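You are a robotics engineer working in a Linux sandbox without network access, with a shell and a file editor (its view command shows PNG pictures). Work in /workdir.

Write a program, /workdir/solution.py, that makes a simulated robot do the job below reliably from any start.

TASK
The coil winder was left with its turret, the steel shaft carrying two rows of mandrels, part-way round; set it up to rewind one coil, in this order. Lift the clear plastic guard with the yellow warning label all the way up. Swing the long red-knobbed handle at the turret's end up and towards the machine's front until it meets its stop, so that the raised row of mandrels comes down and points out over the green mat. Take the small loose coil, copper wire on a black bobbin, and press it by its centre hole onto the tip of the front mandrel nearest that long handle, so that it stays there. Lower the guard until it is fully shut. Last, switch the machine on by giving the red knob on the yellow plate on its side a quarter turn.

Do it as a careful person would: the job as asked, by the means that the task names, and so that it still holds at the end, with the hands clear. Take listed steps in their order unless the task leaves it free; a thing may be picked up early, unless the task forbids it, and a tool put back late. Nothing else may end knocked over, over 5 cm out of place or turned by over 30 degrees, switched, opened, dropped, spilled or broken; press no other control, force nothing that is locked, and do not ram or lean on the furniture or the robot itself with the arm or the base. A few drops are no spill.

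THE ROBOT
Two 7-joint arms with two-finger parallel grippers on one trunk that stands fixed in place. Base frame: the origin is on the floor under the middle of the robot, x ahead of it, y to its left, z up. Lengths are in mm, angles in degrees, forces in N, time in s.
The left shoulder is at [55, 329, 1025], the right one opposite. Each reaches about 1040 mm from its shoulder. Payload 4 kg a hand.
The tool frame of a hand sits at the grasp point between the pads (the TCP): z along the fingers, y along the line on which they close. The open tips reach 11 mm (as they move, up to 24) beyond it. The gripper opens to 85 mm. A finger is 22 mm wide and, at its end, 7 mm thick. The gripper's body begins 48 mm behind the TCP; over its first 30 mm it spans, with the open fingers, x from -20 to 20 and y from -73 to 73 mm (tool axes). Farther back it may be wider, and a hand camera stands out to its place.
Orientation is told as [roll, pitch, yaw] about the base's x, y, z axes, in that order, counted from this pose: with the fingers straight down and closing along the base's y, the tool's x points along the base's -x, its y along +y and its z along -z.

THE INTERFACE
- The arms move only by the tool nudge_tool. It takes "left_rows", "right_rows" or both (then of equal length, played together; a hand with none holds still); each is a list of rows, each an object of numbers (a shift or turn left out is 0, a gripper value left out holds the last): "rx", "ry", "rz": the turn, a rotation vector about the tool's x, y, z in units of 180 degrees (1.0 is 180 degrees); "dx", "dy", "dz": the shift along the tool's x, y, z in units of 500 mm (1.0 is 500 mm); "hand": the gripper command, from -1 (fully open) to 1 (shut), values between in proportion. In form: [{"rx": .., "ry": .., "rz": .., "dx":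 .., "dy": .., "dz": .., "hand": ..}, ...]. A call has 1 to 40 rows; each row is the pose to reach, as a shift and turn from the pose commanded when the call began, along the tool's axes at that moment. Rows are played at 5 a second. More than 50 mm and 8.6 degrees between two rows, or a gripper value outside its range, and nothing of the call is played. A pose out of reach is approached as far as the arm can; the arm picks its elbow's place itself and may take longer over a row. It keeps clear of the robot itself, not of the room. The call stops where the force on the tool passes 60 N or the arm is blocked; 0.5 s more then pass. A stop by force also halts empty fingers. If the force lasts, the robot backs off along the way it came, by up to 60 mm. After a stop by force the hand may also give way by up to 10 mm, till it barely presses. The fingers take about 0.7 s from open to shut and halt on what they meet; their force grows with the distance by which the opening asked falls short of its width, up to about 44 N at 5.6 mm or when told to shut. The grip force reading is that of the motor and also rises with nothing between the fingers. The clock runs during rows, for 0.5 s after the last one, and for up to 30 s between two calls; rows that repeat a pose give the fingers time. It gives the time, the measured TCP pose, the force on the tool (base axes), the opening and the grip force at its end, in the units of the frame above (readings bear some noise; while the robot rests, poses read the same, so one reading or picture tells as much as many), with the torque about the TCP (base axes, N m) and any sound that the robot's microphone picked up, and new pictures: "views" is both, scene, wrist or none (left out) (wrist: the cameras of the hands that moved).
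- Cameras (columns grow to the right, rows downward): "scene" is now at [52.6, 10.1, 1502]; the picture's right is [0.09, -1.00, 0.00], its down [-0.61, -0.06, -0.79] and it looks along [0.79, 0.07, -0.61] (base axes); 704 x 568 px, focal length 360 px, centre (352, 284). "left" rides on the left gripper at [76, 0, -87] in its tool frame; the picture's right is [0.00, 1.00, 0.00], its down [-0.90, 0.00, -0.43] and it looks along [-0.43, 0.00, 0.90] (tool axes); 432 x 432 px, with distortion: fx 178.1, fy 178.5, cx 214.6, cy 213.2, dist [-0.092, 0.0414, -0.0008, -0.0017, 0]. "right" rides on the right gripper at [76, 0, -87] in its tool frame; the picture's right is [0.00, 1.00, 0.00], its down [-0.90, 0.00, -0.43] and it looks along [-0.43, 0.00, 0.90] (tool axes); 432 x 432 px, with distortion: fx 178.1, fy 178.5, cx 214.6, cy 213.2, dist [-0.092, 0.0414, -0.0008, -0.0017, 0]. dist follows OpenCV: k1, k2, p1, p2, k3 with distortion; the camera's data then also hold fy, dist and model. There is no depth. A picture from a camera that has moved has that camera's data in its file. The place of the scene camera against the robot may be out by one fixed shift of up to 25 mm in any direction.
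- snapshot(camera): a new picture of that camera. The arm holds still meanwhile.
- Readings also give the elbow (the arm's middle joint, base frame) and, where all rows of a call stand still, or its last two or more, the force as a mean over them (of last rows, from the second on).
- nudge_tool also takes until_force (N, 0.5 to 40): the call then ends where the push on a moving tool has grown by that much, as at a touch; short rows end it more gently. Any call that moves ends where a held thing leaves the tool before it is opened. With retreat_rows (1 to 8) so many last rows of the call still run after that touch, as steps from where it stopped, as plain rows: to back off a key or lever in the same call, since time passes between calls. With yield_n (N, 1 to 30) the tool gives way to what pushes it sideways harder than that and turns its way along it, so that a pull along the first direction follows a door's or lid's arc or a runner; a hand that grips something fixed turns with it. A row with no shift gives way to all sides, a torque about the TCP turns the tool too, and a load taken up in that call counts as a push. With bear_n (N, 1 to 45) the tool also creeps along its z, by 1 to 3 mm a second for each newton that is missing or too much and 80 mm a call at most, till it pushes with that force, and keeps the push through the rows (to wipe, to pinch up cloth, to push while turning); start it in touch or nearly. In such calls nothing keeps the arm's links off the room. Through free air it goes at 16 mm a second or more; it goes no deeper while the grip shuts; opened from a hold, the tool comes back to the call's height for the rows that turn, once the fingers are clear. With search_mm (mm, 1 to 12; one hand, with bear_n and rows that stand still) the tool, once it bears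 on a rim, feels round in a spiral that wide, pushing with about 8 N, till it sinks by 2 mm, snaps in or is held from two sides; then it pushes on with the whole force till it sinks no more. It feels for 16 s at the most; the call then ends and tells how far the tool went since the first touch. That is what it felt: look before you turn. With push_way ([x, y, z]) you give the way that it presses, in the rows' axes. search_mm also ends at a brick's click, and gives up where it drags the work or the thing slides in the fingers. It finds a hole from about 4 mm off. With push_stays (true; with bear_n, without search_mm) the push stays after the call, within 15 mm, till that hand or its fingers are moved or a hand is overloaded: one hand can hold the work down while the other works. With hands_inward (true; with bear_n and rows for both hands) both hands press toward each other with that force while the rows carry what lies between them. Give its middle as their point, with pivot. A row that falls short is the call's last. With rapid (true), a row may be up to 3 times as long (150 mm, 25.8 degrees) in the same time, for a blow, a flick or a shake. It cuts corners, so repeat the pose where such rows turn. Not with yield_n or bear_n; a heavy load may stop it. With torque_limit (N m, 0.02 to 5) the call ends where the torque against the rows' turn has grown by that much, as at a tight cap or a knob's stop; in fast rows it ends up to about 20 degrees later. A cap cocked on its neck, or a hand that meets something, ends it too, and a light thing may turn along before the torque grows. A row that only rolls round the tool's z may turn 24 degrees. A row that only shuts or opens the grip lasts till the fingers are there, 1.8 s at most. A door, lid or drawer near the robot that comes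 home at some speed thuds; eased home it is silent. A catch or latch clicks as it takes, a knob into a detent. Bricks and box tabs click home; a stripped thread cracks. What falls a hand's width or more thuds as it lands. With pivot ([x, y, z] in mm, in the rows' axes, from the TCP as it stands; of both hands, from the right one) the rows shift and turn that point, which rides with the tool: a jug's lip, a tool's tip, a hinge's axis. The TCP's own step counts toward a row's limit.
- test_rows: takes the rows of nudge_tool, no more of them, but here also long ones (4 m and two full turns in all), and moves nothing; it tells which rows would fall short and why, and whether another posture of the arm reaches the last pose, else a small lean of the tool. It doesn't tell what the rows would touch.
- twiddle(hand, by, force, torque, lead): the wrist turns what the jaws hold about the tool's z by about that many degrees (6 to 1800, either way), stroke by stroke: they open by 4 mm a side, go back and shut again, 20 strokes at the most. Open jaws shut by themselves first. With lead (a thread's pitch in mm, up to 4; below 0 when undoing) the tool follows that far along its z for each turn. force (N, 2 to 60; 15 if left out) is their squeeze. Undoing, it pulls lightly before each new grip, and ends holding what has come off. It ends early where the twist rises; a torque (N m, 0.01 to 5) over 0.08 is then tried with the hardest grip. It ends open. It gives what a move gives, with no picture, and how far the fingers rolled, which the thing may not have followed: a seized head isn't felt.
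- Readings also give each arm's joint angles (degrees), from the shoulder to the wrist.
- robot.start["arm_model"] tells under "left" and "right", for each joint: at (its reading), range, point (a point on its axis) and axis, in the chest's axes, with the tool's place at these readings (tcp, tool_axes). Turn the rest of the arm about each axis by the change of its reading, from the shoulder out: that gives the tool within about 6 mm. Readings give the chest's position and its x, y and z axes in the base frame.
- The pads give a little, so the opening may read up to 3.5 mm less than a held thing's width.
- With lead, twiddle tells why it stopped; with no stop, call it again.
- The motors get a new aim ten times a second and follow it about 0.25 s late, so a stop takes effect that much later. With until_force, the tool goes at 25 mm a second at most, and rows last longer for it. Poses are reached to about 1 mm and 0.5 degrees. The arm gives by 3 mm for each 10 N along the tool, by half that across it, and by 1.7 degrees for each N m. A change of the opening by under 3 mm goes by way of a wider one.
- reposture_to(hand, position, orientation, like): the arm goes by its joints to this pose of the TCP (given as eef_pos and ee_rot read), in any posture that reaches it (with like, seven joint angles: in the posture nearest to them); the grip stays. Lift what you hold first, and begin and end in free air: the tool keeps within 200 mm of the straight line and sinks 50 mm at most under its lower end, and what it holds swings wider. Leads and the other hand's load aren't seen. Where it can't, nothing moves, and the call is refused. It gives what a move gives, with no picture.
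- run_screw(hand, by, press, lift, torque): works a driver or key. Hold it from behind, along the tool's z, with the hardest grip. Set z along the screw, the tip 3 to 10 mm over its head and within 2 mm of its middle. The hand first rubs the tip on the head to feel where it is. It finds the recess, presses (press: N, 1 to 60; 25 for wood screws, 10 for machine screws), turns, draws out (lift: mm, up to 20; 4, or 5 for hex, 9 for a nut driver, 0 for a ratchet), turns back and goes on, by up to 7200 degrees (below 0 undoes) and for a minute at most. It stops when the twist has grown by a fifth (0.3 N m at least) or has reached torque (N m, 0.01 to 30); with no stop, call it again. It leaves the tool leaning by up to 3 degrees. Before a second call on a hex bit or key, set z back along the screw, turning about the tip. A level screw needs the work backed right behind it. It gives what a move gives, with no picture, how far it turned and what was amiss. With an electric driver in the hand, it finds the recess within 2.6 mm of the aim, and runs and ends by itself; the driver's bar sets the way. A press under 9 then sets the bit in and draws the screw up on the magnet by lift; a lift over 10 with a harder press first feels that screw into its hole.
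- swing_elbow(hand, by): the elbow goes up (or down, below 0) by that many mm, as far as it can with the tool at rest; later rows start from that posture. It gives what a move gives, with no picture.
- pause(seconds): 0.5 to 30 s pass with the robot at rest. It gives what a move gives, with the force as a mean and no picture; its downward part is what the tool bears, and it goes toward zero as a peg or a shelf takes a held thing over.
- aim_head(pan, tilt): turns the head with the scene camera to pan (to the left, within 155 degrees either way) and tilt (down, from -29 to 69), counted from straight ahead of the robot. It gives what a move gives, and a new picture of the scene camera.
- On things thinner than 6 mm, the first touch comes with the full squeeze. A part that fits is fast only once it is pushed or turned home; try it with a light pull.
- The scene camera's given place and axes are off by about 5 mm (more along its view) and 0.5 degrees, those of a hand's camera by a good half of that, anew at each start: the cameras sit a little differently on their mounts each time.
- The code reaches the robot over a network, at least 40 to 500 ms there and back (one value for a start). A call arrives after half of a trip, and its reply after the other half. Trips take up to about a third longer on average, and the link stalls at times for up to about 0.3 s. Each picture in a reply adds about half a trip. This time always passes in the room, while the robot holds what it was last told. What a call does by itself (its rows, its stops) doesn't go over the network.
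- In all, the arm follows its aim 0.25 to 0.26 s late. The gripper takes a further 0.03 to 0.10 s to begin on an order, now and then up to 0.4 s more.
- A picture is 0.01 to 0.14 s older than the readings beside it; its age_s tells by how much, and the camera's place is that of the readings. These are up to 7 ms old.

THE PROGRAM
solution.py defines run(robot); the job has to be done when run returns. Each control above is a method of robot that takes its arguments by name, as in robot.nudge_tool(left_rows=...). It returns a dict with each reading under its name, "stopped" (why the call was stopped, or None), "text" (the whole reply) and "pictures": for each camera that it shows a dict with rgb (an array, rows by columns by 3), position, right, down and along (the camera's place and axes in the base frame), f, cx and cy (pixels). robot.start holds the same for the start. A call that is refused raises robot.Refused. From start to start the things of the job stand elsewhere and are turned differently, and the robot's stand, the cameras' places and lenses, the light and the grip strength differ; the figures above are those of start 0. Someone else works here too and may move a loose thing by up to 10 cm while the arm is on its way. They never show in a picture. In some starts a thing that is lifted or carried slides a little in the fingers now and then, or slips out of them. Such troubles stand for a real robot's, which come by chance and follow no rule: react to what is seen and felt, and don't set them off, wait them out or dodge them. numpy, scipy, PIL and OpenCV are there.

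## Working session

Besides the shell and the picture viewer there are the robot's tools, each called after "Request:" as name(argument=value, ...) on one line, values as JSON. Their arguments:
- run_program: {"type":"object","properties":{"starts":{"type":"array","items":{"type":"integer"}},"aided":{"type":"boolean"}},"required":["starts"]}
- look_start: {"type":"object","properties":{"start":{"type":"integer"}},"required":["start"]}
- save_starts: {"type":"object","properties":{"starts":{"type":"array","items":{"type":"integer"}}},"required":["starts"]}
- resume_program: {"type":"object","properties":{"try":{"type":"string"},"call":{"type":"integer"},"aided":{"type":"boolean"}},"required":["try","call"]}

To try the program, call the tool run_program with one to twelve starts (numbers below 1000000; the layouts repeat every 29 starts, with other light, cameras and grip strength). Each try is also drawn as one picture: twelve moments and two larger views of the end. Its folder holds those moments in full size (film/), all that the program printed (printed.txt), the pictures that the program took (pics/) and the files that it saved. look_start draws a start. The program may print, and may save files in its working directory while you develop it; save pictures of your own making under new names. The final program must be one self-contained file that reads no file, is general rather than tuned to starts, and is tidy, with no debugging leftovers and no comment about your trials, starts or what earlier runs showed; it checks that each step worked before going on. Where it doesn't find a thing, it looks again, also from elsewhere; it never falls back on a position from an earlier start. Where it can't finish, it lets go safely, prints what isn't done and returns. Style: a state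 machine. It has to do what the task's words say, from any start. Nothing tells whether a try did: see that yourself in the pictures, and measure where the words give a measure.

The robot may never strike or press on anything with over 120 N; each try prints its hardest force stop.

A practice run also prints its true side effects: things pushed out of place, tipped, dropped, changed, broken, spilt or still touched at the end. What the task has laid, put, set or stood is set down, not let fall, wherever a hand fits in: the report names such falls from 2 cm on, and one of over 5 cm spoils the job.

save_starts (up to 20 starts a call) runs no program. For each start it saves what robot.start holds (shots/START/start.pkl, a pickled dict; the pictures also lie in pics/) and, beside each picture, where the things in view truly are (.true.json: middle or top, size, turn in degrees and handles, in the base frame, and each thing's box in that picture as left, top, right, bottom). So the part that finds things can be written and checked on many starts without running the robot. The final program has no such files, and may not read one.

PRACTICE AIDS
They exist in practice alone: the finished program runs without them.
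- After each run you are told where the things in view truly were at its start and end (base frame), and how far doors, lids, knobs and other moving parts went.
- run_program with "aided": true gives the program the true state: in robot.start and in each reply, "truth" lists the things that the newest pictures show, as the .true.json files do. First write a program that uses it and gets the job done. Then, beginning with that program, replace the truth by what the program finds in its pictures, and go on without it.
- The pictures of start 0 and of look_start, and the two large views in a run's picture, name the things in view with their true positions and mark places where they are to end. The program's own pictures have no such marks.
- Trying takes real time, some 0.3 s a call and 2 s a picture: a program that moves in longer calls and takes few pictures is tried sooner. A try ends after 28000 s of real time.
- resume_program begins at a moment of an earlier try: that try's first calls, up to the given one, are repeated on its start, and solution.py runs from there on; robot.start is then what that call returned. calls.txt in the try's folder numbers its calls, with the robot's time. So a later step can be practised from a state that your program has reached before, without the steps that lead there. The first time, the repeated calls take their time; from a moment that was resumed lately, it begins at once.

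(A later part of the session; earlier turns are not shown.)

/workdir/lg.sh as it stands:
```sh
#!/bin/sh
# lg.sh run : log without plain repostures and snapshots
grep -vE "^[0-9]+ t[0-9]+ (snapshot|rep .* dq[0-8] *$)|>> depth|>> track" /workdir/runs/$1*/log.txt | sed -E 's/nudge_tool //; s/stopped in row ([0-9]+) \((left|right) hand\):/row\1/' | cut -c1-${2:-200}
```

```bash
cd /workdir && python3 dev/t_null.py 013 | awk '{print}' | cut -c1-220 | head -120
```

```text
1 28 r 31 from [-14.  38. -84.  83.  87.  73. 106.] got [-10.  52. -76.  66.  94.  65. 118.] err [ 0. -0.  1.  0. -1. -1. -0.] sw 51 -> 60 pred 61
1 30 r 52 from [-10.  52. -76.  66.  94.  65. 118.] got [ -47.   84. -110.   82.   79.   12.   86.] err [ 0.  1. -1.  0.  3.  1. -1.] sw 60 -> 103 pred 102
1 33 r 33 from [ -48.   83. -108.   83.   79.   10.   85.] got [ -72.   79. -111.  104.   77.   10.   76.] err [ 0.  0. -0.  0.  1.  0. -1.] sw 102 -> 99 pred 99
10 32 r 31 from [  75.  -23.   37.  116. -114.  -83.  -94.] got [  84.  -22.   75.  116. -101.  -57.  -89.] err [-0.  0.  0.  0. -0.  0.  0.] sw 27 -> 31 pred 31
10 34 r 53 from [  84.  -22.   75.  116. -101.  -58.  -89.] got [  56.  -89.   52.  127.  -74.  -25. -137.] err [-0.  0.  1.  0.  0.  1. -0.] sw 31 -> 118 pred 119
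10 36 r 32 from [  56.  -89.   52.  127.  -74.  -25. -137.] got [  34.  -92.   34.  131. -117.  -35. -110.] err [-1.  1.  1.  0. -1.  2.  1.] sw 118 -> 137 pred 139
10 59 l 14 from [  24.   72. -109.  101.  111.   86. -154.] got [  27.   77. -103.   96.  117.   81. -152.] err [-0. -0.  0. -0. -0. -0. -0.] sw 93 -> 93 pred 93
10 61 l 25 from [  27.   77. -103.   96.  117.   81. -152.] got [  17.   72. -113.   92.  106.   82. -139.] err [ 0.  0. -0.  0.  0.  0.  0.] sw 93 -> 97 pred 97
10 63 l 13 from [  17.   71. -113.   92.  106.   82. -139.] got [  13.   66. -118.   96.  100.   86. -140.] err [-0. -0.  0. -0. -0. -0. -0.] sw 97 -> 97 pred 97
10 86 l 15 from [ 68.  69.  43.  99.  12. -40. -51.] got [ 63.  76.  40.  83.  11. -31. -52.] err [-0. -0. -1. -0. -0.  0.  1.] sw -39 -> -39 pred -40
10 92 l 15 from [ 63.  75.  40.  84.  13. -32. -52.] got [ 68.  69.  42.  99.  12. -39. -50.] err [ 0.  0.  0.  0.  0. -0. -1.] sw -39 -> -39 pred -38
10 93 l 23 from [ 68.  69.  42.  99.  12. -39. -50.] got [ 48.  70.  42.  96.  34. -58. -50.] err [-0. -0. -0. -0.  0.  0.  0.] sw -39 -> -38 pred -39
10 95 l 15 from [ 48.  70.  42.  96.  34. -58. -50.] got [ 46.  76.  40.  82.  34. -50. -55.] err [ 0.  0.  0.  0. -0. -0. -0.] sw -38 -> -39 pred -39
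10 98 l 16 from [ 46.  77.  40.  81.  34. -50. -55.] got [ 48.  69.  41.  96.  34. -58. -50.] err [-0. -0. -0. -0.  0.  0.  0.] sw -39 -> -38 pred -38
10 112 l 14 from [  61.   90.   91.   86. -133.   76.   75.] got [  58.   94.   88.   74. -136.   68.   71.] err [-0. -0. -0. -0.  0. -0.  0.] sw -90 -> -90 pred -90
10 118 l 15 from [  58.   94.   88.   73. -136.   68.   71.] got [  61.   90.   91.   86. -133.   77.   76.] err [ 0.  0.  0.  0. -0.  0. -0.] sw -90 -> -90 pred -90
10 120 l 11 from [  61.   90.   91.   86. -133.   77.   76.] got [  61.   85.   94.   86. -128.   79.   74.] err [ 0. -0. -0.  0.  0. -0.  0.] sw -90 -> -90 pred -90
10 121 l 45 from [  61.   85.   94.   86. -128.   79.   74.] got [  32.   85.   51.   42. -145.   92.   21.] err [-0. -0. -1. -0.  0. -0.  0.] sw -90 -> -50 pred -51
10 122 l 13 from [  32.   85.   51.   42. -145.   92.   21.] got [  36.   86.   50.   40. -147.   86.   21.] err [ 0.  0.  1.  0. -0.  0. -0.] sw -50 -> -49 pred -49
10 132 l 10 from [  44.   80.   43.   55. -145.   83.   31.] got [  39.   82.   44.   50. -144.   84.   28.] err [ 0.  0.  1.  0. -1.  0. -0.] sw -41 -> -43 pred -42
10 133 l 11 from [  39.   82.   44.   50. -144.   84.   28.] got [  38.   80.   45.   58. -143.   92.   30.] err [ 0.  0.  0.  0. -0.  0. -0.] sw -43 -> -44 pred -43
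10 149 r 31 from [  8. -60.  67. 131. 123. -31.  12.] got [ 48. -76.  62. 126. 114.  10.  31.] err [ 0. -0. -0. -0. -1.  1.  2.] sw 80 -> 99 pred 98
10 151 r 52 from [ 48. -76.  62. 126. 114.  10.  31.] got [-116.  -23.  -79.  112.  162.  -20.   -3.] err [ -1.  -3.   2.  -0. -13.  -1.  12.] sw 99 -> -34 pred -29
10 154 r 31 from [-117.  -26.  -77.  113.  151.  -21.    8.] got [-87. -40. -44. 114. 150. -47.   4.] err [-1. -1.  0.  0. -1. -1.  1.] sw -38 -> -65 pred -64
10 172 r 10 from [ 18. -30.  29. 139.  33.  54. 128.] got [ 21. -22.  42. 141.  37.  40. 131.] err [ 0. -0.  0.  0.  0.  0. -0.] sw 33 -> 24 pred 24
10 174 r 48 from [ 21. -22.  42. 141.  38.  40. 131.] got [  21. -119.   93.  129.   30.   55.  162.] err [-0. -5. -4. -0.  5.  3. -7.] sw 24 -> 111 pred 105
10 176 r 10 from [  21. -119.   93.  129.   30.   55.  162.] got [  14. -119.   92.  126.   27.   65.  163.] err [ 0. -0. -0. -0.  0.  0. -1.] sw 111 -> 112 pred 111
11 28 r 31 from [ -5.  46. -91.  78.  97.  85. 105.] got [ -3.  58. -85.  61. 104.  74. 119.] err [ 0. -0.  0.  0. -0. -0. -0.] sw 63 -> 71 pred 71
11 30 r 22 from [ -3.  58. -85.  61. 104.  74. 119.] got [ -24.   62. -104.   70.   97.   54.  101.] err [-0. -0.  1. -0. -1. -1. -0.] sw 71 -> 88 pred 89
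11 31 r 31 from [ -24.   62. -104.   70.   97.   54.  101.] got [ -41.   90. -120.   85.  109.   23.   65.] err [-0. -0.  1. -0. -0. -1. -0.] sw 88 -> 116 pred 117
11 33 r 31 from [ -41.   90. -120.   85.  109.   23.   65.] got [ -57.   92. -128.  108.  111.   32.   54.] err [ 0.  0. -1.  0. -0.  1.  0.] sw 116 -> 122 pred 121
11 53 r 31 from [   4.   24.  -47.   79. -116.  -54.  -70.] got [   5.   41.  -42.   62. -112.  -49.  -61.] err [ 0. -0.  1.  0. -1.  0.  0.] sw 23 -> 31 pred 31
11 55 r 50 from [   5.   41.  -42.   62. -112.  -49.  -62.] got [ -46.   73.  -95.   84. -142.    2.  -65.] err [ 0.  0. -0. -0. -1. -0.  1.] sw 31 -> 84 pred 84
11 58 r 33 from [ -47.   72.  -94.   85. -142.    4.  -66.] got [ -71.   68. -100.  108. -144.    8.  -71.] err [-0. -0.  0.  0.  2.  0. -2.] sw 83 -> 82 pred 82
11 77 l 14 from [  45.   10.  -11.  119. -109.  -30.   -4.] got [ 44.  20.  -7. 117. -95. -25. -16.] err [-0.  0. -0. -0.  0. -0. -0.] sw 3 -> 3 pred 3
11 79 l 25 from [ 44.  20.  -7. 117. -95. -25. -15.] got [  27.    4.  -12.  118. -129.  -21.   28.] err [-1.  0. -1. -0.  0. -0. -0.] sw 3 -> 1 pred 1
11 81 l 14 from [  27.    4.  -12.  118. -129.  -21.   28.] got [  28.   -5.  -14.  116. -145.  -30.   43.] err [-0.  0. -0. -0. -0.  0.  0.] sw 1 -> -2 pred -2
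11 105 l 15 from [-15.  54.  28. 101.  91. -63. -39.] got [-12.  60.  24.  96.  85. -59. -38.] err [-0. -0. -1. -0.  0.  0.  0.] sw -21 -> -20 pred -20
11 111 l 15 from [-12.  61.  25.  96.  85. -60. -38.] got [-15.  54.  28. 100.  92. -63. -39.] err [-0. -0. -1. -0.  0.  0. -0.] sw -21 -> -21 pred -22
11 113 l 11 from [-15.  54.  28. 100.  92. -63. -39.] got [-14.  48.  29. 100.  97. -64. -46.] err [-0. -0. -1. -0.  0.  0. -0.] sw -21 -> -20 pred -21
11 114 l 49 from [-14.  48.  29. 100.  97. -64. -46.] got [ -23.   60.    6.  103.   70.  -88. -108.] err [ 0.  0.  0.  0. -0. -0. -0.] sw -20 -> -4 pred -4
11 115 l 12 from [ -23.   60.    6.  103.   70.  -88. -108.] got [ -17.   60.    3.  101.   64.  -84. -108.] err [ 0. -0.  0.  0. -0. -0. -0.] sw -4 -> -2 pred -1
11 124 l 11 from [ -18.   61.   -1.   99.   67.  -81. -108.] got [ -22.   60.    2.  103.   71.  -86. -106.] err [ 0. -0.  1.  0. -0. -0. -0.] sw 2 -> -1 pred -0
11 143 r 31 from [ 16.  28.  55. 109.  57. -92.  25.] got [ 16.  42.  48.  87.  45. -79.  18.] err [-1. -0. -1. -0.  0.  0.  1.] sw -25 -> -31 pred -32
11 145 r 52 from [ 16.  42.  48.  87.  46. -79.  18.] got [ 58.  56.  88.  63. 115. -51.  12.] err [-0. -1. -2. -0.  2.  1. -1.] sw -31 -> -71 pred -73
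11 147 r 31 from [ 57.  56.  88.  63. 115. -51.  11.] got [ 82.  47. 100.  82. 123. -51.  12.] err [ 0. -0. -1.  0.  1.  1. -0.] sw -71 -> -69 pred -70
11 172 l 13 from [ 56.  73. -35.  74. 128. 101. -43.] got [ 52.  74. -34.  70. 131.  94. -40.] err [-0.  0. -0. -0.  0.  0.  0.] sw 35 -> 34 pred 33
11 174 l 48 from [ 52.  74. -34.  70. 131.  94. -40.] got [ 59.  70. -18.  70. 119.  86.  49.] err [ 0. -0.  0.  0. -0. -0. -0.] sw 34 -> 18 pred 19
11 176 l 12 from [ 59.  70. -18.  70. 119.  86.  50.] got [ 63.  69. -20.  75. 116.  92.  46.] err [-0.  0. -0. -0.  0.  0.  0.] sw 18 -> 20 pred 20
13 24 r 31 from [-122.   35. -150.  121. -112.  -80.  -83.] got [-108.   36. -114.  118.  -95.  -62.  -80.] err [ 0.  1. -0.  0.  0. -1. -0.] sw 45 -> 53 pred 52
13 26 r 52 from [-108.   36. -114.  118.  -95.  -62.  -80.] got [-126.   96. -132.  113. -111.  -32.  -93.] err [ 0.  0. -1.  0.  1. -1. -1.] sw 53 -> 128 pred 127
13 28 r 32 from [-126.   96. -132.  113. -111.  -32.  -93.] got [-142.   98. -147.  113. -129.  -51.  -87.] err [-1. -0.  1. -0. -1.  1.  1.] sw 128 -> 143 pred 144
13 52 l 15 from [ 38.  50. -77.  92. -84. -61.  15.] got [ 42.  58. -72.  86. -79. -58.  17.] err [-0.  0. -0. -0.  0. -0.  0.] sw 55 -> 58 pred 58
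13 54 l 25 from [ 42.  58. -72.  86. -79. -58.  17.] got [ 28.  50. -81.  87. -91. -57.  30.] err [ 0. -0.  1.  0. -0.  0.  0.] sw 58 -> 58 pred 59
13 56 l 14 from [ 28.  50. -81.  87. -91. -57.  30.] got [ 22.  43. -87.  90. -98. -60.  33.] err [ 0. -1.  1. -0. -1.  1.  0.] sw 58 -> 56 pred 57
13 78 l 15 from [ -1.  88. -80.  57.  54.  46.  42.] got [  6.  93. -80.  48.  54.  44.  46.] err [ 0. -0.  1.  0. -1. -0.  0.] sw 81 -> 82 pred 82
13 84 l 14 from [  6.  92. -77.  50.  54.  41.  42.] got [ -2.  87. -78.  60.  54.  42.  38.] err [-0.  0. -0. -0.  1.  0. -0.] sw 79 -> 78 pred 78
13 86 l 12 from [ -2.  87. -78.  60.  54.  42.  38.] got [ -1.  82. -80.  59.  54.  47.  37.] err [-0.  0. -1. -0.  1.  0. -0.] sw 78 -> 78 pred 78
13 87 l 49 from [ -1.  82. -80.  59.  54.  47.  37.] got [  4. 104. -99.  55.  15.  32.   1.] err [-0. -0.  1. -0. -2. -0.  1.] sw 78 -> 104 pred 105
13 88 l 12 from [  4. 104. -99.  55.  15.  32.   1.] got [  11.  103. -100.   50.   14.   30.    2.] err [-0. -0.  0. -0. -1. -0.  0.] sw 104 -> 104 pred 104
13 97 l 11 from [ 14. 102. -98.  50.  13.  28.   1.] got [  6. 102. -96.  58.  13.  27.   0.] err [-0. -0.  0. -0. -1. -0.  0.] sw 102 -> 101 pred 101
15 31 r 32 from [ 80.  56. 109.  75. 115. -62.   7.] got [ 58.  61.  96.  58. 108. -57.   6.] err [ 0. -1. -1.  0.  1.  1. -0.] sw -85 -> -82 pred -83
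15 33 r 53 from [ 58.  61.  96.  58. 108. -57.   5.] got [ 26.  45.  55.  89.  36. -80.  15.] err [ 1.  1.  2.  0. -1. -1. -1.] sw -82 -> -37 pred -35
15 36 r 34 from [ 26.  44.  54.  89.  37. -79.  15.] got [ 26.  28.  63. 114.  52. -92.  24.] err [-0. -0. -1. -0.  0.  0.  0.] sw -37 -> -29 pred -29
15 53 l 15 from [-17.  27. -86. 124. -92. -56. -10.] got [ -7.  36. -74. 122. -80. -57. -16.] err [ 0. -0.  0.  0. -0.  0. -0.] sw 34 -> 40 pred 40
15 55 l 25 from [ -7.  37. -74. 122. -79. -57. -16.] got [ -42.   30. -100.  120.  -98.  -49.   10.] err [ 0.  1. -1.  0.  0. -1. -0.] sw 40 -> 40 pred 39
15 57 l 14 from [ -43.   30. -100.  120.  -98.  -49.   10.] got [ -55.   30. -119.  119. -109.  -58.   18.] err [-0. -0.  0. -0. -0.  0.  0.] sw 40 -> 42 pred 43
15 75 l 15 from [-17.  59.  33.  88.  99. -75. -41.] got [-13.  64.  29.  86.  94. -70. -40.] err [-0. -0. -0. -0.  0.  0. -0.] sw -27 -> -25 pred -26
15 81 l 14 from [-13.  64.  29.  88.  92. -68. -40.] got [-16.  58.  32.  90.  98. -74. -41.] err [ 0.  0.  1.  0. -0. -0.  0.] sw -25 -> -26 pred -26
15 83 l 11 from [-16.  58.  32.  90.  98. -74. -41.] got [-15.  52.  34.  90. 102. -75. -46.] err [-0. -0. -0. -0.  0.  0. -0.] sw -26 -> -26 pred -26
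15 84 l 51 from [-15.  52.  34.  90. 102. -75. -46.] got [ -25.   61.   11.   98.   73.  -93. -113.] err [ 0.  0.  0.  0. -0. -0. -0.] sw -26 -> -9 pred -9
15 85 l 12 from [ -25.   61.   11.   98.   73.  -93. -113.] got [ -19.   61.    9.   98.   67.  -89. -113.] err [ 0.  0.  0.  0. -0. -0. -0.] sw -9 -> -7 pred -7
15 94 l 10 from [ -20.   60.    5.   96.   71.  -85. -115.] got [ -23.   59.    7.  100.   75.  -89. -113.] err [ 0.  0.  1.  0. -0. -0. -0.] sw -3 -> -5 pred -5
15 133 r 31 from [ 30.  30.  66. 113.  52. -92.  23.] got [ 27.  44.  58.  89.  40. -78.  15.] err [-0. -0. -1. -0.  0.  0.  0.] sw -31 -> -39 pred -39
15 135 r 51 from [ 27.  44.  58.  89.  40. -78.  15.] got [ 59.  62.  97.  57. 109. -58.   4.] err [ 0. -1. -2.  0.  2.  1. -0.] sw -39 -> -84 pred -86
15 137 r 31 from [ 59.  62.  97.  57. 109. -58.   4.] got [ 81.  56. 108.  75. 116. -61.   7.] err [ 0. -0. -0.  0.  0.  0. -0.] sw -84 -> -84 pred -85
15 162 l 12 from [ 70.  63.  -3.  88. 108.  83. -61.] got [ 66.  64.  -1.  82. 111.  78. -59.] err [ 0. -0.  0.  0. -0. -0. -0.] sw 4 -> 2 pred 2
15 164 l 48 from [ 66.  64.  -1.  82. 111.  78. -59.] got [ 72.  64.   9.  83. 105.  71.  34.] err [ 0.  0.  1.  0. -0. -0. -0.] sw 2 -> -7 pred -7
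15 166 l 13 from [ 72.  64.   9.  83. 105.  71.  35.] got [ 77.  63.   8.  88. 102.  76.  32.] err [ 0.  0.  0.  0. -0. -0. -0.] sw -7 -> -6 pred -6
2 28 r 31 from [  1.  23. -58.  85.  70.  61. 104.] got [  1.  38. -52.  72.  78.  54. 110.] err [ 0. -0.  0.  0. -0. -0.  0.] sw 25 -> 34 pred 34
2 30 r 52 from [  1.  38. -52.  73.  78.  54. 110.] got [-51.  66. -89.  94.  50. -12.  95.] err [ 0.  0. -0.  0. -1.  0.  1.] sw 34 -> 74 pred 74
2 33 r 32 from [-52.  63. -86.  96.  48. -15.  94.] got [-78.  61. -98. 115.  51. -13.  90.] err [-0. -0.  0. -0.  2. -0. -2.] sw 70 -> 75 pred 75
2 50 l 14 from [  46.    7.  -18.  123. -110.  -36.   -8.] got [ 42.  17. -17. 122. -92. -32. -23.] err [-2.  0. -3. -0.  0. -1. -0.] sw 3 -> 6 pred 5
2 52 l 25 from [ 42.  17. -17. 122. -93. -32. -22.] got [  29.   -1.  -16.  123. -126.  -25.   20.] err [-1.  0. -1. -0. -0.  0.  0.] sw 6 -> -0 pred -0
2 54 l 14 from [  29.   -1.  -16.  123. -126.  -25.   20.] got [  33.  -10.  -15.  121. -143.  -34.   36.] err [ 0.  0.  0.  0.  0. -0. -0.] sw -0 -> -5 pred -5
2 79 l 15 from [-22.  47.   7. 113.  93. -48. -29.] got [-18.  55.   4. 108.  85. -44. -24.] err [-0. -0. -0. -0.  0.  0.  0.] sw -4 -> -2 pred -2
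2 85 l 14 from [-18.  55.   4. 110.  82. -44. -22.] got [-22.  47.   6. 114.  92. -47. -28.] err [-0. -0. -0. -0.  0.  0. -0.] sw -2 -> -4 pred -4
2 87 l 11 from [-22.  47.   6. 114.  92. -47. -28.] got [-21.  39.   8. 114.  99. -48. -38.] err [-0. -0. -0. -0.  0.  0. -0.] sw -4 -> -4 pred -4
2 88 l 50 from [-21.  39.   8. 114.  99. -48. -38.] got [-36.  59.  -8. 111.  77. -81. -98.] err [-0.  0. -0. -0.  0.  0.  0.] sw -4 -> 8 pred 8
2 89 l 12 from [-36.  59.  -8. 111.  77. -81. -98.] got [-29.  59. -10. 110.  70. -78. -98.] err [ 0. -0.  1.  0. -0. -0. -0.] sw 8 -> 10 pred 11
2 98 l 11 from [-28.  60. -14. 109.  72. -75. -98.] got [-33.  59. -11. 112.  77. -79. -97.] err [ 0. -0.  0.  0. -0. -0. -0.] sw 13 -> 10 pred 11
2 133 r 31 from [-78.  46. -86. 114.  72. -27.  61.] got [-51.  53. -73.  94.  67. -23.  68.] err [-0.  0. -0. -0. -0.  0.  0.] sw 55 -> 54 pred 54
2 135 r 52 from [-51.  53. -74.  94.  67. -22.  68.] got [ 58.  38.  56.  74. 160. -32. -10.] err [  5.   3.  11.   0. -15.  -1.  11.] sw 54 -> -35 pred -27
2 137 r 30 from [ 58.  38.  56.  74. 160. -32. -10.] got [ 92.  35.  89.  88. 152. -39.  -6.] err [  3.   7.  12.   0. -20.  -3.  16.] sw -35 -> -49 pred -36
2 154 l 13 from [ 88.  66.  17.  79.  89.  72. -55.] got [ 82.  68.  19.  75.  92.  67. -54.] err [-0. -0. -0. -0.  0.  0.  0.] sw -15 -> -16 pred -16
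2 156 l 48 from [ 82.  68.  18.  75.  92.  67. -54.] got [83. 68. 19. 75. 91. 67. 40.] err [ 0.  0.  0.  0. -0. -0. -0.] sw -16 -> -17 pred -17
2 158 l 11 from [83. 68. 19. 75. 91. 67. 40.] got [88. 66. 18. 80. 89. 71. 40.] err [ 0.  0.  0.  0. -0. -0.  0.] sw -17 -> -16 pred -15
5 35 r 31 from [  17.   24.  -42.   80. -114.  -61.  -76.] got [  13.   38.  -38.   67. -110.  -53.  -68.] err [ 0. -0.  1.  0. -1.  0.  0.] sw 20 -> 26 pred 27
5 37 r 52 from [  13.   38.  -38.   67. -110.  -53.  -68.] got [ -45.   59.  -80.   96. -139.   21.  -82.] err [-0.  1. -1. -0. -1. -1.  2.] sw 26 -> 63 pred 62
5 40 r 31 from [ -47.   59.  -81.   97. -138.   21.  -84.] got [ -73.   52.  -92.  119. -140.   24.  -87.] err [-0. -0.  0. -0.  0.  0. -1.] sw 64 -> 62 pred 63
5 64 l 15 from [  31.    2.  -26.  129. -110.  -30.   -5.] got [ 31.  13. -23. 128. -85. -29. -26.] err [-0.  0. -0. -0.  0. -0.  0.] sw 1 -> 6 pred 6
5 66 l 24 from [ 31.  13. -23. 129. -85. -29. -26.] got [  21.   -5.  -15.  126. -139.  -18.   39.] err [-1.  0. -1. -0. -0.  0.  0.] sw 6 -> -2 pred -2
5 68 l 15 from [  21.   -5.  -14.  126. -139.  -18.   39.] got [  28.  -16.  -11.  125. -151.  -30.   49.] err [ 1.  0.  0.  0.  0. -0. -0.] sw -2 -> -6 pred -7
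```

```bash
cd /workdir && ./lg.sh 013_start2 220 | head -150
```

```text
  >> learn (0.4s) [888.82, 89.78, 0.22, 79.02] doubt [14.46, 15.92, 0.52, 1.48] seen [('s', 'ball', 32), ('s', 'plate', 24), ('s', 'label', 31), ('s', 'mat', 53)]
  >> learn (1.4s) [901.74, 83.35, 0.03, 79.62] doubt [2.11, 2.8, 0.23, 0.56] seen [('l', 'ball', 20), ('l', 'mat', 43), ('r', 'ball', 32), ('r', 'plate', 23), ('r', 'mat', 9)]
  >> find_machine (1.9s) ======== -> SIZE_UP
  >> choose (0.1s) Move #3  merit 41.1 q[-145.0, 16.0, -99.0, 79.0, 16.0, 103.0, 159.0]
7 t13 rep right p[-609.0, -600.0, 1183.0] dq24 want[-62.0, 1.0, -42.0, 84.0, 20.0, 101.0, 155.0] got[-38.0, 0.0, -18.0, 84.0, 19.0, 101.0, 156.0] 
  >> choose (0.0s) Move #2  merit 51.5 q[41.0, 19.0, -38.0, 128.0, -89.0, -64.0, -8.0]
  >> learn (0.9s) [901.84, 86.03, 0.15, 79.9] doubt [0.45, 1.32, 0.19, 0.42] seen [('l', 'ball', 32), ('l', 'plate', 14), ('l', 'mat', 44)]
  >> size_up (1.1s) ======== -> RAISE_GUARD
  >> choose (0.1s) Move #0  merit 39.5 q[-4.0, -16.0, 69.0, 82.0, 15.0, 103.0, 161.0]
18 t41 rep left p[-286.0, 154.0, 1248.0] dq12 want[19.0, -2.0, 18.0, 102.0, -37.0, 25.0, 81.0] got[7.0, -2.0, 6.0, 101.0, -38.0, 25.0, 82.0] 
  >> choose (0.1s) Stroke #0  merit 7.1 q[1.0, 23.0, -59.0, 85.0, 71.0, 62.0, 104.0]
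22 t48 right rows2 p[-735.9, -694.6, 1195.0] z[-0.0, -0.0, -1.0] F[0.0, 0.0, -0.4] T[0.02, -0.03, 0.0] w27.4  guard=-0.0 handle=80.0 coil=[-284.2, 230.7, 719.0],43.0,0 switch=0.0
  >> learn (0.7s) [901.78, 85.21, 0.02, 79.93] doubt [0.42, 0.81, 0.09, 0.41] seen [('r', 'label', 27)]
28 t63 right rows18 p[-143.7, -174.0, 1129.0] z[0.79, 0.0, -0.61] F[-0.1, 0.3, 0.2] T[-0.03, 0.01, 0.02] w27.4  guard=-0.0 handle=80.0 coil=[-284.7, 230.9, 719.0],43.0,0 switch=0.0
29 t64 right rows2 p[-143.7, -175.3, 1129.1] z[0.79, -0.0, -0.61] F[-0.9, -2.3, 0.8] T[-0.17, 0.04, -0.19] w10.1  guard=-0.0 handle=80.0 coil=[-284.7, 230.9, 719.0],43.0,0 switch=0.0
30 t72 right rows36 p[-143.5, -313.3, 1239.5] z[0.77, 0.62, 0.15] F[1.6, 13.6, -3.5] T[-0.26, -0.59, 0.59] w10.1  guard=94.1 handle=80.0 coil=[-284.7, 230.9, 719.0],43.0,0 switch=0.0
31 t75 right rows10 p[-143.9, -325.6, 1238.0] z[0.79, 0.6, 0.15] F[3.6, 17.8, -1.5] T[-0.15, -0.19, -0.02] w10.1  guard=100.0 handle=80.0 coil=[-284.7, 230.9, 719.0],43.0,0 switch=0.0
32 t77 right rows2 p[-143.9, -325.5, 1238.4] z[0.79, 0.6, 0.15] F[0.1, 0.1, -0.3] T[-0.02, 0.0, 0.02] w27.6  guard=100.0 handle=80.0 coil=[-284.7, 230.9, 719.0],43.0,0 switch=0.0
33 t81 right rows16 p[-284.4, -400.8, 1246.5] z[0.81, 0.58, 0.13] F[-0.0, -0.9, -0.1] T[0.02, -0.01, 0.02] w27.6  guard=100.0 handle=80.0 coil=[-284.7, 230.9, 719.0],43.0,0 switch=0.0
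  >> choose (0.1s) Move #2  merit 39.2 q[-52.0, -17.0, 68.0, 83.0, 16.0, 104.0, 158.0]
39 t94 rep right p[-590.0, -582.0, 1064.0] dq11 want[-23.0, -0.0, -19.0, 111.0, 30.0, 76.0, 99.0] got[-34.0, -0.0, -29.0, 111.0, 30.0, 76.0, 99.0] 
  >> angle_of (0.0s) guard 99.1
  >> learn (0.8s) [901.88, 85.35, 0.06, 80.0] doubt [0.42, 0.8, 0.09, 0.41] seen [('r', 'label', 25)]
  >> raise_guard (2.3s) ======== -> SWING_TURRET
  >> choose (0.1s) Stroke #0  merit 66.3 q[44.0, 7.0, -20.0, 123.0, -110.0, -36.0, -9.0]
44 t102 left rows2 p[-872.5, 543.4, 1194.8] z[-0.0, 0.0, -1.0] F[0.0, 0.8, 0.2] T[-0.0, -0.01, 0.0] w58.0  guard=100.0 handle=80.0 coil=[-284.6, 230.9, 719.0],43.0,0 switch=0.0
  >> learn (0.8s) [901.9, 85.27, 0.07, 80.02] doubt [0.41, 0.77, 0.09, 0.33] seen [('l', 'ball', 32)]
50 t118 left rows10 p[-444.9, -88.1, 979.8] z[0.69, -0.21, -0.69] F[-0.1, -0.3, -0.5] T[-0.01, 0.0, 0.0] w58.0  guard=100.0 handle=80.0 coil=[-284.6, 231.1, 719.0],43.0,0 switch=0.0
51 t119 left rows2 p[-445.9, -87.6, 978.9] z[0.69, -0.21, -0.69] F[-1.4, -0.2, 0.1] T[0.17, 0.55, -0.03] w34.5  guard=100.0 handle=79.9 coil=[-284.6, 231.1, 719.0],43.0,0 switch=0.0
52 t126 left rows32 p[-446.2, -4.3, 1066.2] z[0.69, -0.21, -0.69] F[-5.7, -2.3, -2.0] T[-0.16, 0.31, 0.16] w34.9  | heard: click guard=100.0 handle=0.2 coil=[-284.6, 231.1, 719.0],43.0,0 switch=0.0
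53 t128 left rows2 p[-446.1, -4.1, 1066.2] z[0.69, -0.21, -0.69] F[0.1, 0.4, 0.0] T[-0.0, -0.02, -0.01] w58.0  guard=100.0 handle=0.0 coil=[-284.6, 231.1, 719.0],43.0,0 switch=0.0
54 t131 left rows8 p[-491.5, 12.1, 1113.1] z[0.69, -0.2, -0.69] F[0.6, 0.9, -0.4] T[0.0, 0.01, 0.01] w58.0  guard=100.0 handle=0.0 coil=[-284.6, 231.1, 719.0],43.0,0 switch=0.0
  >> choose (0.1s) Move #1  merit 37.2 q[137.0, -12.0, -81.0, 79.0, -12.0, 103.0, -160.0]
  >> angle_of (0.0s) turret 1.2
  >> learn (1.0s) [902.06, 85.49, 0.12, 79.96] doubt [0.34, 0.72, 0.08, 0.24] seen [('l', 'ball', 32), ('l', 'plate', 24), ('l', 'label', 29), ('l', 'mat', 50)]
  >> swing_turret (2.8s) ======== -> FIND_COIL
  >> coil_spots (0.2s) [[-290.0, 228.0, 710.0], [-100.0, 132.0, 800.0], [258.0, 128.0, 800.0], [14.0, 126.0, 800.0]]
  >> choose (0.0s) Move #1  merit 30.7 q[-6.0, 41.0, 12.0, 118.0, 83.0, -31.0, -31.0]
  >> learn (1.1s) [902.43, 85.35, 0.12, 79.9] doubt [0.22, 0.37, 0.06, 0.22] seen [('l', 'mat', 37)]
  >> coil_spots (0.1s) [[-290.0, 234.0, 710.0], [-264.0, 386.0, 710.0], [-262.0, 430.0, 710.0], [-256.0, 214.0, 800.0]]
  >> fit (0.9s) [-284.0, 230.9, 719.5] x[0.73, 0.68, 0.0] z[0.0, 0.0, 1.0] misfit 0.03
  >> fit (0.7s) [-268.7, 383.4, 722.8] x[-0.0, -0.0, -1.0] z[-0.94, -0.35, 0.0] misfit 0.07
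  >> fit (1.4s) [-262.3, 209.5, 812.8] x[-0.0, 0.0, -1.0] z[-0.15, 0.99, 0.0] misfit 0.07
  >> find_coil (4.8s) ======== -> TAKE_COIL
  >> choose (0.2s) Delivery #4 Delivery(grasp=Grasp(side='left', axis=0, sign=1, tilt=45), roll=array([0., 0., 1.])) merit 16.9 q[-21.0, 47.0, 9.0, 114.0, 92.0, -49.0, -28.0]
74 t178 left rows2 p[-325.8, 249.2, 786.2] z[0.45, -0.3, -0.84] F[0.7, -0.0, 0.4] T[-0.01, -0.05, 0.01] w44.2  guard=100.0 handle=0.0 coil=[-285.0, 231.2, 719.0],43.0,0 switch=0.0
  >> fit (0.0s) [-283.8, 231.2, 719.5] x[0.74, 0.67, 0.0] z[0.0, 0.0, 1.0] misfit 0.14
79 t189 left rows9 p[-288.2, 234.4, 746.5] z[0.47, -0.53, -0.7] F[0.0, 0.8, 0.5] T[-0.03, -0.02, 0.0] w44.2  guard=100.0 handle=0.0 coil=[-285.0, 231.2, 719.0],43.0,0 switch=0.0
  >> fit (0.0s) [-284.0, 230.7, 719.5] x[0.72, 0.7, 0.0] z[0.0, 0.0, 1.0] misfit 0.05
81 t190 left rows2 p[-288.4, 235.7, 747.6] z[0.5, -0.5, -0.71] F[0.6, 0.4, -0.7] T[-0.01, 0.0, 0.01] w44.2  guard=100.0 handle=0.0 coil=[-285.0, 231.2, 719.0],43.0,0 switch=0.0
82 t192 left rows6 p[-288.6, 235.4, 734.9] z[0.49, -0.51, -0.71] F[-0.1, 0.3, 0.2] T[0.02, 0.01, -0.01] w44.2  guard=100.0 handle=0.0 coil=[-285.0, 231.2, 719.0],43.0,0 switch=0.0
83 t193 left rows2 p[-288.6, 235.4, 734.9] z[0.49, -0.51, -0.71] F[-0.1, -0.2, -0.3] T[-0.0, -0.01, 0.0] w25.9  guard=100.0 handle=0.0 coil=[-285.0, 231.2, 720.0],44.0,0 switch=0.0
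84 t194 left rows2 p[-289.2, 235.3, 747.3] z[0.49, -0.51, -0.7] F[0.3, -0.7, 0.2] T[0.01, 0.02, 0.0] w25.9  guard=100.0 handle=0.0 coil=[-285.0, 231.2, 732.0],43.0,1 switch=0.0
85 t196 left rows6 p[-322.0, 270.8, 796.5] z[0.49, -0.51, -0.71] F[0.1, 0.3, -0.4] T[0.03, -0.02, 0.0] w25.9  guard=100.0 handle=0.0 coil=[-317.9, 266.3, 781.0],43.0,0 switch=0.0
  >> fit (0.0s) [-316.3, 265.0, 778.5] x[0.71, 0.71, -0.0] z[-0.04, 0.04, 1.0] misfit 0.15
  >> see_grip (0.1s) [-6.9, -0.1, 18.5] x[-0.02, -1.0, -0.02] z[0.66, 0.0, -0.75]
87 t198 left rows5 p[-323.5, 271.5, 850.5] z[0.49, -0.51, -0.71] F[0.1, 0.9, -0.3] T[0.0, 0.0, 0.04] w25.9  guard=100.0 handle=0.0 coil=[-318.9, 267.3, 835.0],44.0,0 switch=0.0
88 t203 left rows21 p[-263.5, 232.2, 937.0] z[0.71, -0.71, 0.0] F[1.2, -0.3, 0.6] T[-0.03, 0.02, -0.04] w25.9  guard=100.0 handle=0.0 coil=[-258.0, 217.2, 937.0],14.0,90 switch=0.0
89 t204 left rows5 p[-232.1, 181.9, 936.8] z[0.71, -0.71, -0.0] F[0.2, 0.4, -0.5] T[-0.02, -0.01, 0.02] w25.9  guard=100.0 handle=0.0 coil=[-226.1, 166.1, 937.0],29.0,90 switch=0.0
  >> take_coil (0.4s) ======== -> PRESS_COIL
  >> fit (0.1s) [-224.3, 166.9, 937.4] x[0.01, 0.0, -1.0] z[-0.05, 1.0, 0.0] misfit 0.36
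  >> see_grip (0.1s) [-5.1, 0.6, 16.1] x[0.01, -1.0, 0.0] z[0.67, 0.0, -0.74]
91 t206 left rows5 p[-233.3, 161.2, 936.6] z[0.67, -0.74, -0.0] F[0.5, -0.2, -0.5] T[0.0, 0.01, 0.03] w25.9  guard=100.0 handle=0.0 coil=[-228.1, 145.1, 937.0],-143.0,90 switch=0.0
92 t208 left rows3 p[-233.1, 158.7, 936.4] z[0.67, -0.74, -0.0] F[0.4, 0.2, 0.5] T[-0.02, 0.03, 0.01] w25.9  guard=100.0 handle=0.0 coil=[-228.1, 143.1, 937.0],-12.0,90 switch=0.0
93 t211 left rows14 p[-232.6, 146.4, 936.8] z[0.67, -0.74, -0.0] F[0.2, 0.6, -0.5] T[-0.01, 0.02, -0.02] w25.9 {'until_force': 4} STOP row12 the force on the tool changed by as much as was asked; the commanded pose now l
94 t218 left rows4 p[-234.2, 131.6, 936.7] z[0.71, -0.71, 0.01] F[0.9, 0.3, -0.3] T[0.01, -0.0, -0.05] w25.9 {'bear_n': 22, 'search_mm': 7} STOP row4 it sank and bears again, or is held from two sides; the commanded pose
95 t221 left rows11 p[-233.9, 131.6, 936.7] z[0.69, -0.72, 0.01] F[-10.0, 28.1, 3.4] T[-0.38, -0.03, 0.2] w25.9 {'bear_n': 28} guard=100.0 handle=-0.0 coil=[-228.2, 116.1, 937.0],-80.0,91 switch=0.0
96 t223 left rows2 p[-234.0, 131.7, 936.6] z[0.7, -0.72, 0.01] F[0.4, 0.2, 0.6] T[0.03, -0.0, 0.02] w44.9  guard=100.0 handle=0.0 coil=[-228.2, 116.1, 937.0],-89.0,91 switch=0.0
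97 t226 left rows11 p[-231.8, 153.5, 937.0] z[0.67, -0.74, -0.0] F[0.4, 0.1, -0.1] T[0.01, 0.03, -0.01] w44.9  guard=100.0 handle=-0.0 coil=[-228.2, 116.1, 937.0],-90.0,91 switch=0.0
98 t227 left rows5 p[-265.7, 190.4, 937.9] z[0.67, -0.74, -0.0] F[0.2, -0.1, -0.5] T[0.0, 0.02, -0.01] w44.3  guard=100.0 handle=-0.0 coil=[-228.2, 116.1, 937.0],-90.0,91 switch=0.0
  >> choose (0.1s) Move #3  merit 36.5 q[23.0, 13.0, 117.0, 82.0, -12.0, 103.0, -159.0]
  >> press_coil (0.2s) ======== -> SHUT_GUARD
  >> choose (0.2s) Stroke #0  merit 7.1 q[-77.0, 58.0, -97.0, 114.0, 59.0, -13.0, 80.0]
111 reposture_to REFUSED it found no way there; nothing moved [-77.0, 58.0, -97.0, 114.0, 59.0, -13.0, 80.0]
112 reposture_to REFUSED it found no way there; nothing moved [-77.0, 58.0, -97.0, 114.0, 59.0, -13.0, 80.0]
113 reposture_to REFUSED it found no way there; nothing moved [-77.0, 58.0, -97.0, 114.0, 59.0, -13.0, 80.0]
114 reposture_to REFUSED it found no way there; nothing moved [-77.0, 58.0, -97.0, 114.0, 59.0, -13.0, 80.0]
  !! shut_guard: the arm finds no way there
  >> choose (0.1s) Move #0  merit 39.4 q[-3.0, -15.0, 69.0, 82.0, 15.0, 103.0, 160.0]
118 t264 rep right p[-743.0, -734.0, 1152.0] dq10 want[-24.0, -2.0, 33.0, 91.0, 17.0, 88.0, 137.0] got[-34.0, -2.0, 23.0, 91.0, 17.0, 87.0, 137.0] 
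  >> choose (0.1s) Stroke #0  merit 7.1 q[-58.0, 92.0, -133.0, 115.0, 111.0, 40.0, 52.0]
125 t281 rep right p[-354.0, -583.0, 1355.0] dq42 want[-69.0, 55.0, -144.0, 70.0, 78.0, 93.0, 41.0] got[-91.0, 37.0, -116.0, 69.0, 36.0, 67.0, 60.0] 
126 t287 rep right p[-292.0, -490.0, 1418.0] dq107 want[-65.0, 64.0, -144.0, 82.0, 80.0, 61.0, 62.0] got[-97.0, 18.0, -81.0, 81.0, 124.0, -45.0, -30.0] 
127 reposture_to REFUSED it found no way there; nothing moved [-61.0, 74.0, -143.0, 94.0, 83.0, 29.0, 83.0]
129 t292 rep right p[-300.0, -356.0, 1541.0] dq19 want[-84.0, 31.0, -106.0, 87.0, 99.0, -17.0, 1.0] got[-90.0, 18.0, -92.0, 86.0, 85.0, -36.0, 0.0] 
130 t294 rep right p[-280.0, -390.0, 1408.0] dq50 want[-71.0, 62.0, -120.0, 101.0, 105.0, 12.0, 27.0] got[-84.0, 26.0, -84.0, 100.0, 77.0, -38.0, 24.0] 
131 t297 rep right p[-284.0, -380.0, 1255.0] dq67 want[-58.0, 92.0, -133.0, 115.0, 111.0, 40.0, 52.0] got[-78.0, 46.0, -86.0, 114.0, 72.0, -27.0, 61.0] 
  >> learn (1.3s) [902.47, 85.43, 0.13, 79.93] doubt [0.22, 0.35, 0.06, 0.22] seen [('r', 'label', 25)]
133 t302 right rows18 p[-144.4, -321.1, 1238.8] z[0.79, 0.61, 0.11] F[0.5, 0.2, 0.0] T[-0.01, -0.03, -0.02] w27.6  guard=100.0 handle=-0.0 coil=[-228.2, 116.1, 937.0],-90.0,91 switch=0.0
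134 t304 right rows2 p[-144.4, -321.1, 1239.1] z[0.79, 0.61, 0.11] F[-0.4, -0.5, 1.9] T[-0.14, 0.27, 0.03] w10.1  guard=100.0 handle=-0.0 coil=[-228.2, 116.1, 937.0],-90.0,91 switch=0.0
135 t312 right rows36 p[-144.4, -174.8, 1127.3] z[0.79, -0.03, -0.61] F[-5.6, -1.9, 6.0] T[0.16, 0.17, -0.06] w10.1  | heard: thud guard=-0.0 handle=-0.0 coil=[-228.2, 116.1, 937.0],-90.0,91 switch=0.0
136 t314 right rows2 p[-144.4, -174.8, 1127.3] z[0.79, -0.03, -0.61] F[0.2, -0.0, -0.2] T[-0.01, -0.03, 0.0] w27.5  guard=-0.0 handle=-0.0 coil=[-228.2, 116.1, 937.0],-90.0,91 switch=0.0
137 t317 right rows16 p[-282.8, -147.2, 1175.9] z[0.79, -0.01, -0.62] F[-0.2, -0.8, 0.3] T[0.02, 0.02, 0.01] w27.5  guard=-0.0 handle=-0.0 coil=[-228.2, 116.1, 937.0],-90.0,91 switch=0.0
  >> choose (0.1s) Move #1  merit 40.8 q[-25.0, 13.0, 117.0, 82.0, -12.0, 103.0, -161.0]
  >> angle_of (0.0s) guard -0.3
  >> learn (1.3s) [902.45, 85.41, 0.13, 79.92] doubt [0.22, 0.34, 0.06, 0.22] seen [('r', 'label', 26)]
  >> shut_guard (3.5s) ======== -> SWITCH_ON
  >> angle_of (0.0s) switch -0.9
  >> choose (0.1s) Stroke #0  merit 22.6 q[87.0, 66.0, 17.0, 79.0, 89.0, 72.0, -55.0]
148 t339 left rows2 p[-743.8, 526.8, 1195.2] z[0.0, 0.0, -1.0] F[0.8, 0.2, 0.2] T[0.0, 0.0, -0.01] w29.6  guard=-0.0 handle=-0.0 coil=[-228.2, 116.1, 937.0],-90.0,91 switch=0.0
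  >> learn (1.6s) [902.45, 85.42, 0.12, 79.96] doubt [0.23, 0.34, 0.05, 0.22] seen [('l', 'plate', 23)]
154 t353 left rows9 p[-358.1, -308.8, 945.9] z[1.0, 0.0, -0.0] F[0.1, -0.4, -0.6] T[-0.01, -0.02, -0.04] w29.6  guard=-0.0 handle=-0.0 coil=[-228.2, 116.1, 937.0],-90.0,91 switch=0.0
155 t354 left rows2 p[-361.0, -310.2, 945.1] z[1.0, -0.0, -0.0] F[-3.9, -0.7, 0.8] T[0.12, 0.03, 0.03] w8.7  guard=-0.0 handle=-0.0 coil=[-228.2, 116.1, 937.0],-90.0,91 switch=-0.0
156 t362 left rows35 p[-360.8, -309.9, 944.7] z[1.0, -0.0, 0.0] F[-6.5, 0.7, 0.5] T[-1.13, -0.03, -0.02] w10.4  | heard: click guard=-0.0 handle=-0.0 coil=[-228.2, 116.1, 937.0],-90.0,91 switch=90.0
157 t364 left rows2 p[-360.7, -310.0, 945.0] z[1.0, -0.0, 0.0] F[0.0, 0.0, -0.1] T[0.01, -0.0, 0.02] w29.6  guard=-0.0 handle=-0.0 coil=[-228.2, 116.1, 937.0],-90.0,91 switch=90.0
158 t366 left rows7 p[-414.9, -306.2, 945.5] z[1.0, -0.0, -0.0] F[0.1, -0.4, -0.1] T[0.04, 0.02, 0.02] w29.6  guard=-0.0 handle=-0.0 coil=[-228.2, 116.1, 937.0],-90.0,91 switch=90.0
  >> choose (0.1s) Move #4  merit 42.4 q[52.0, 12.0, 118.0, 83.0, -11.0, 103.0, -161.0]
  >> angle_of (0.0s) switch 83.3
  >> learn (1.6s) [902.39, 85.73, 0.15, 79.95] doubt [0.23, 0.32, 0.05, 0.22] seen [('l', 'plate', 20)]
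  >> switch_on (4.4s) ======== -> LOOK_OVER
  >> angle_of (0.0s) guard -0.6
  >> angle_of (0.0s) turret 1.2
  >> angle_of (0.0s) switch 84.4
  >> look_over (0.1s) ======== -> DONE
```

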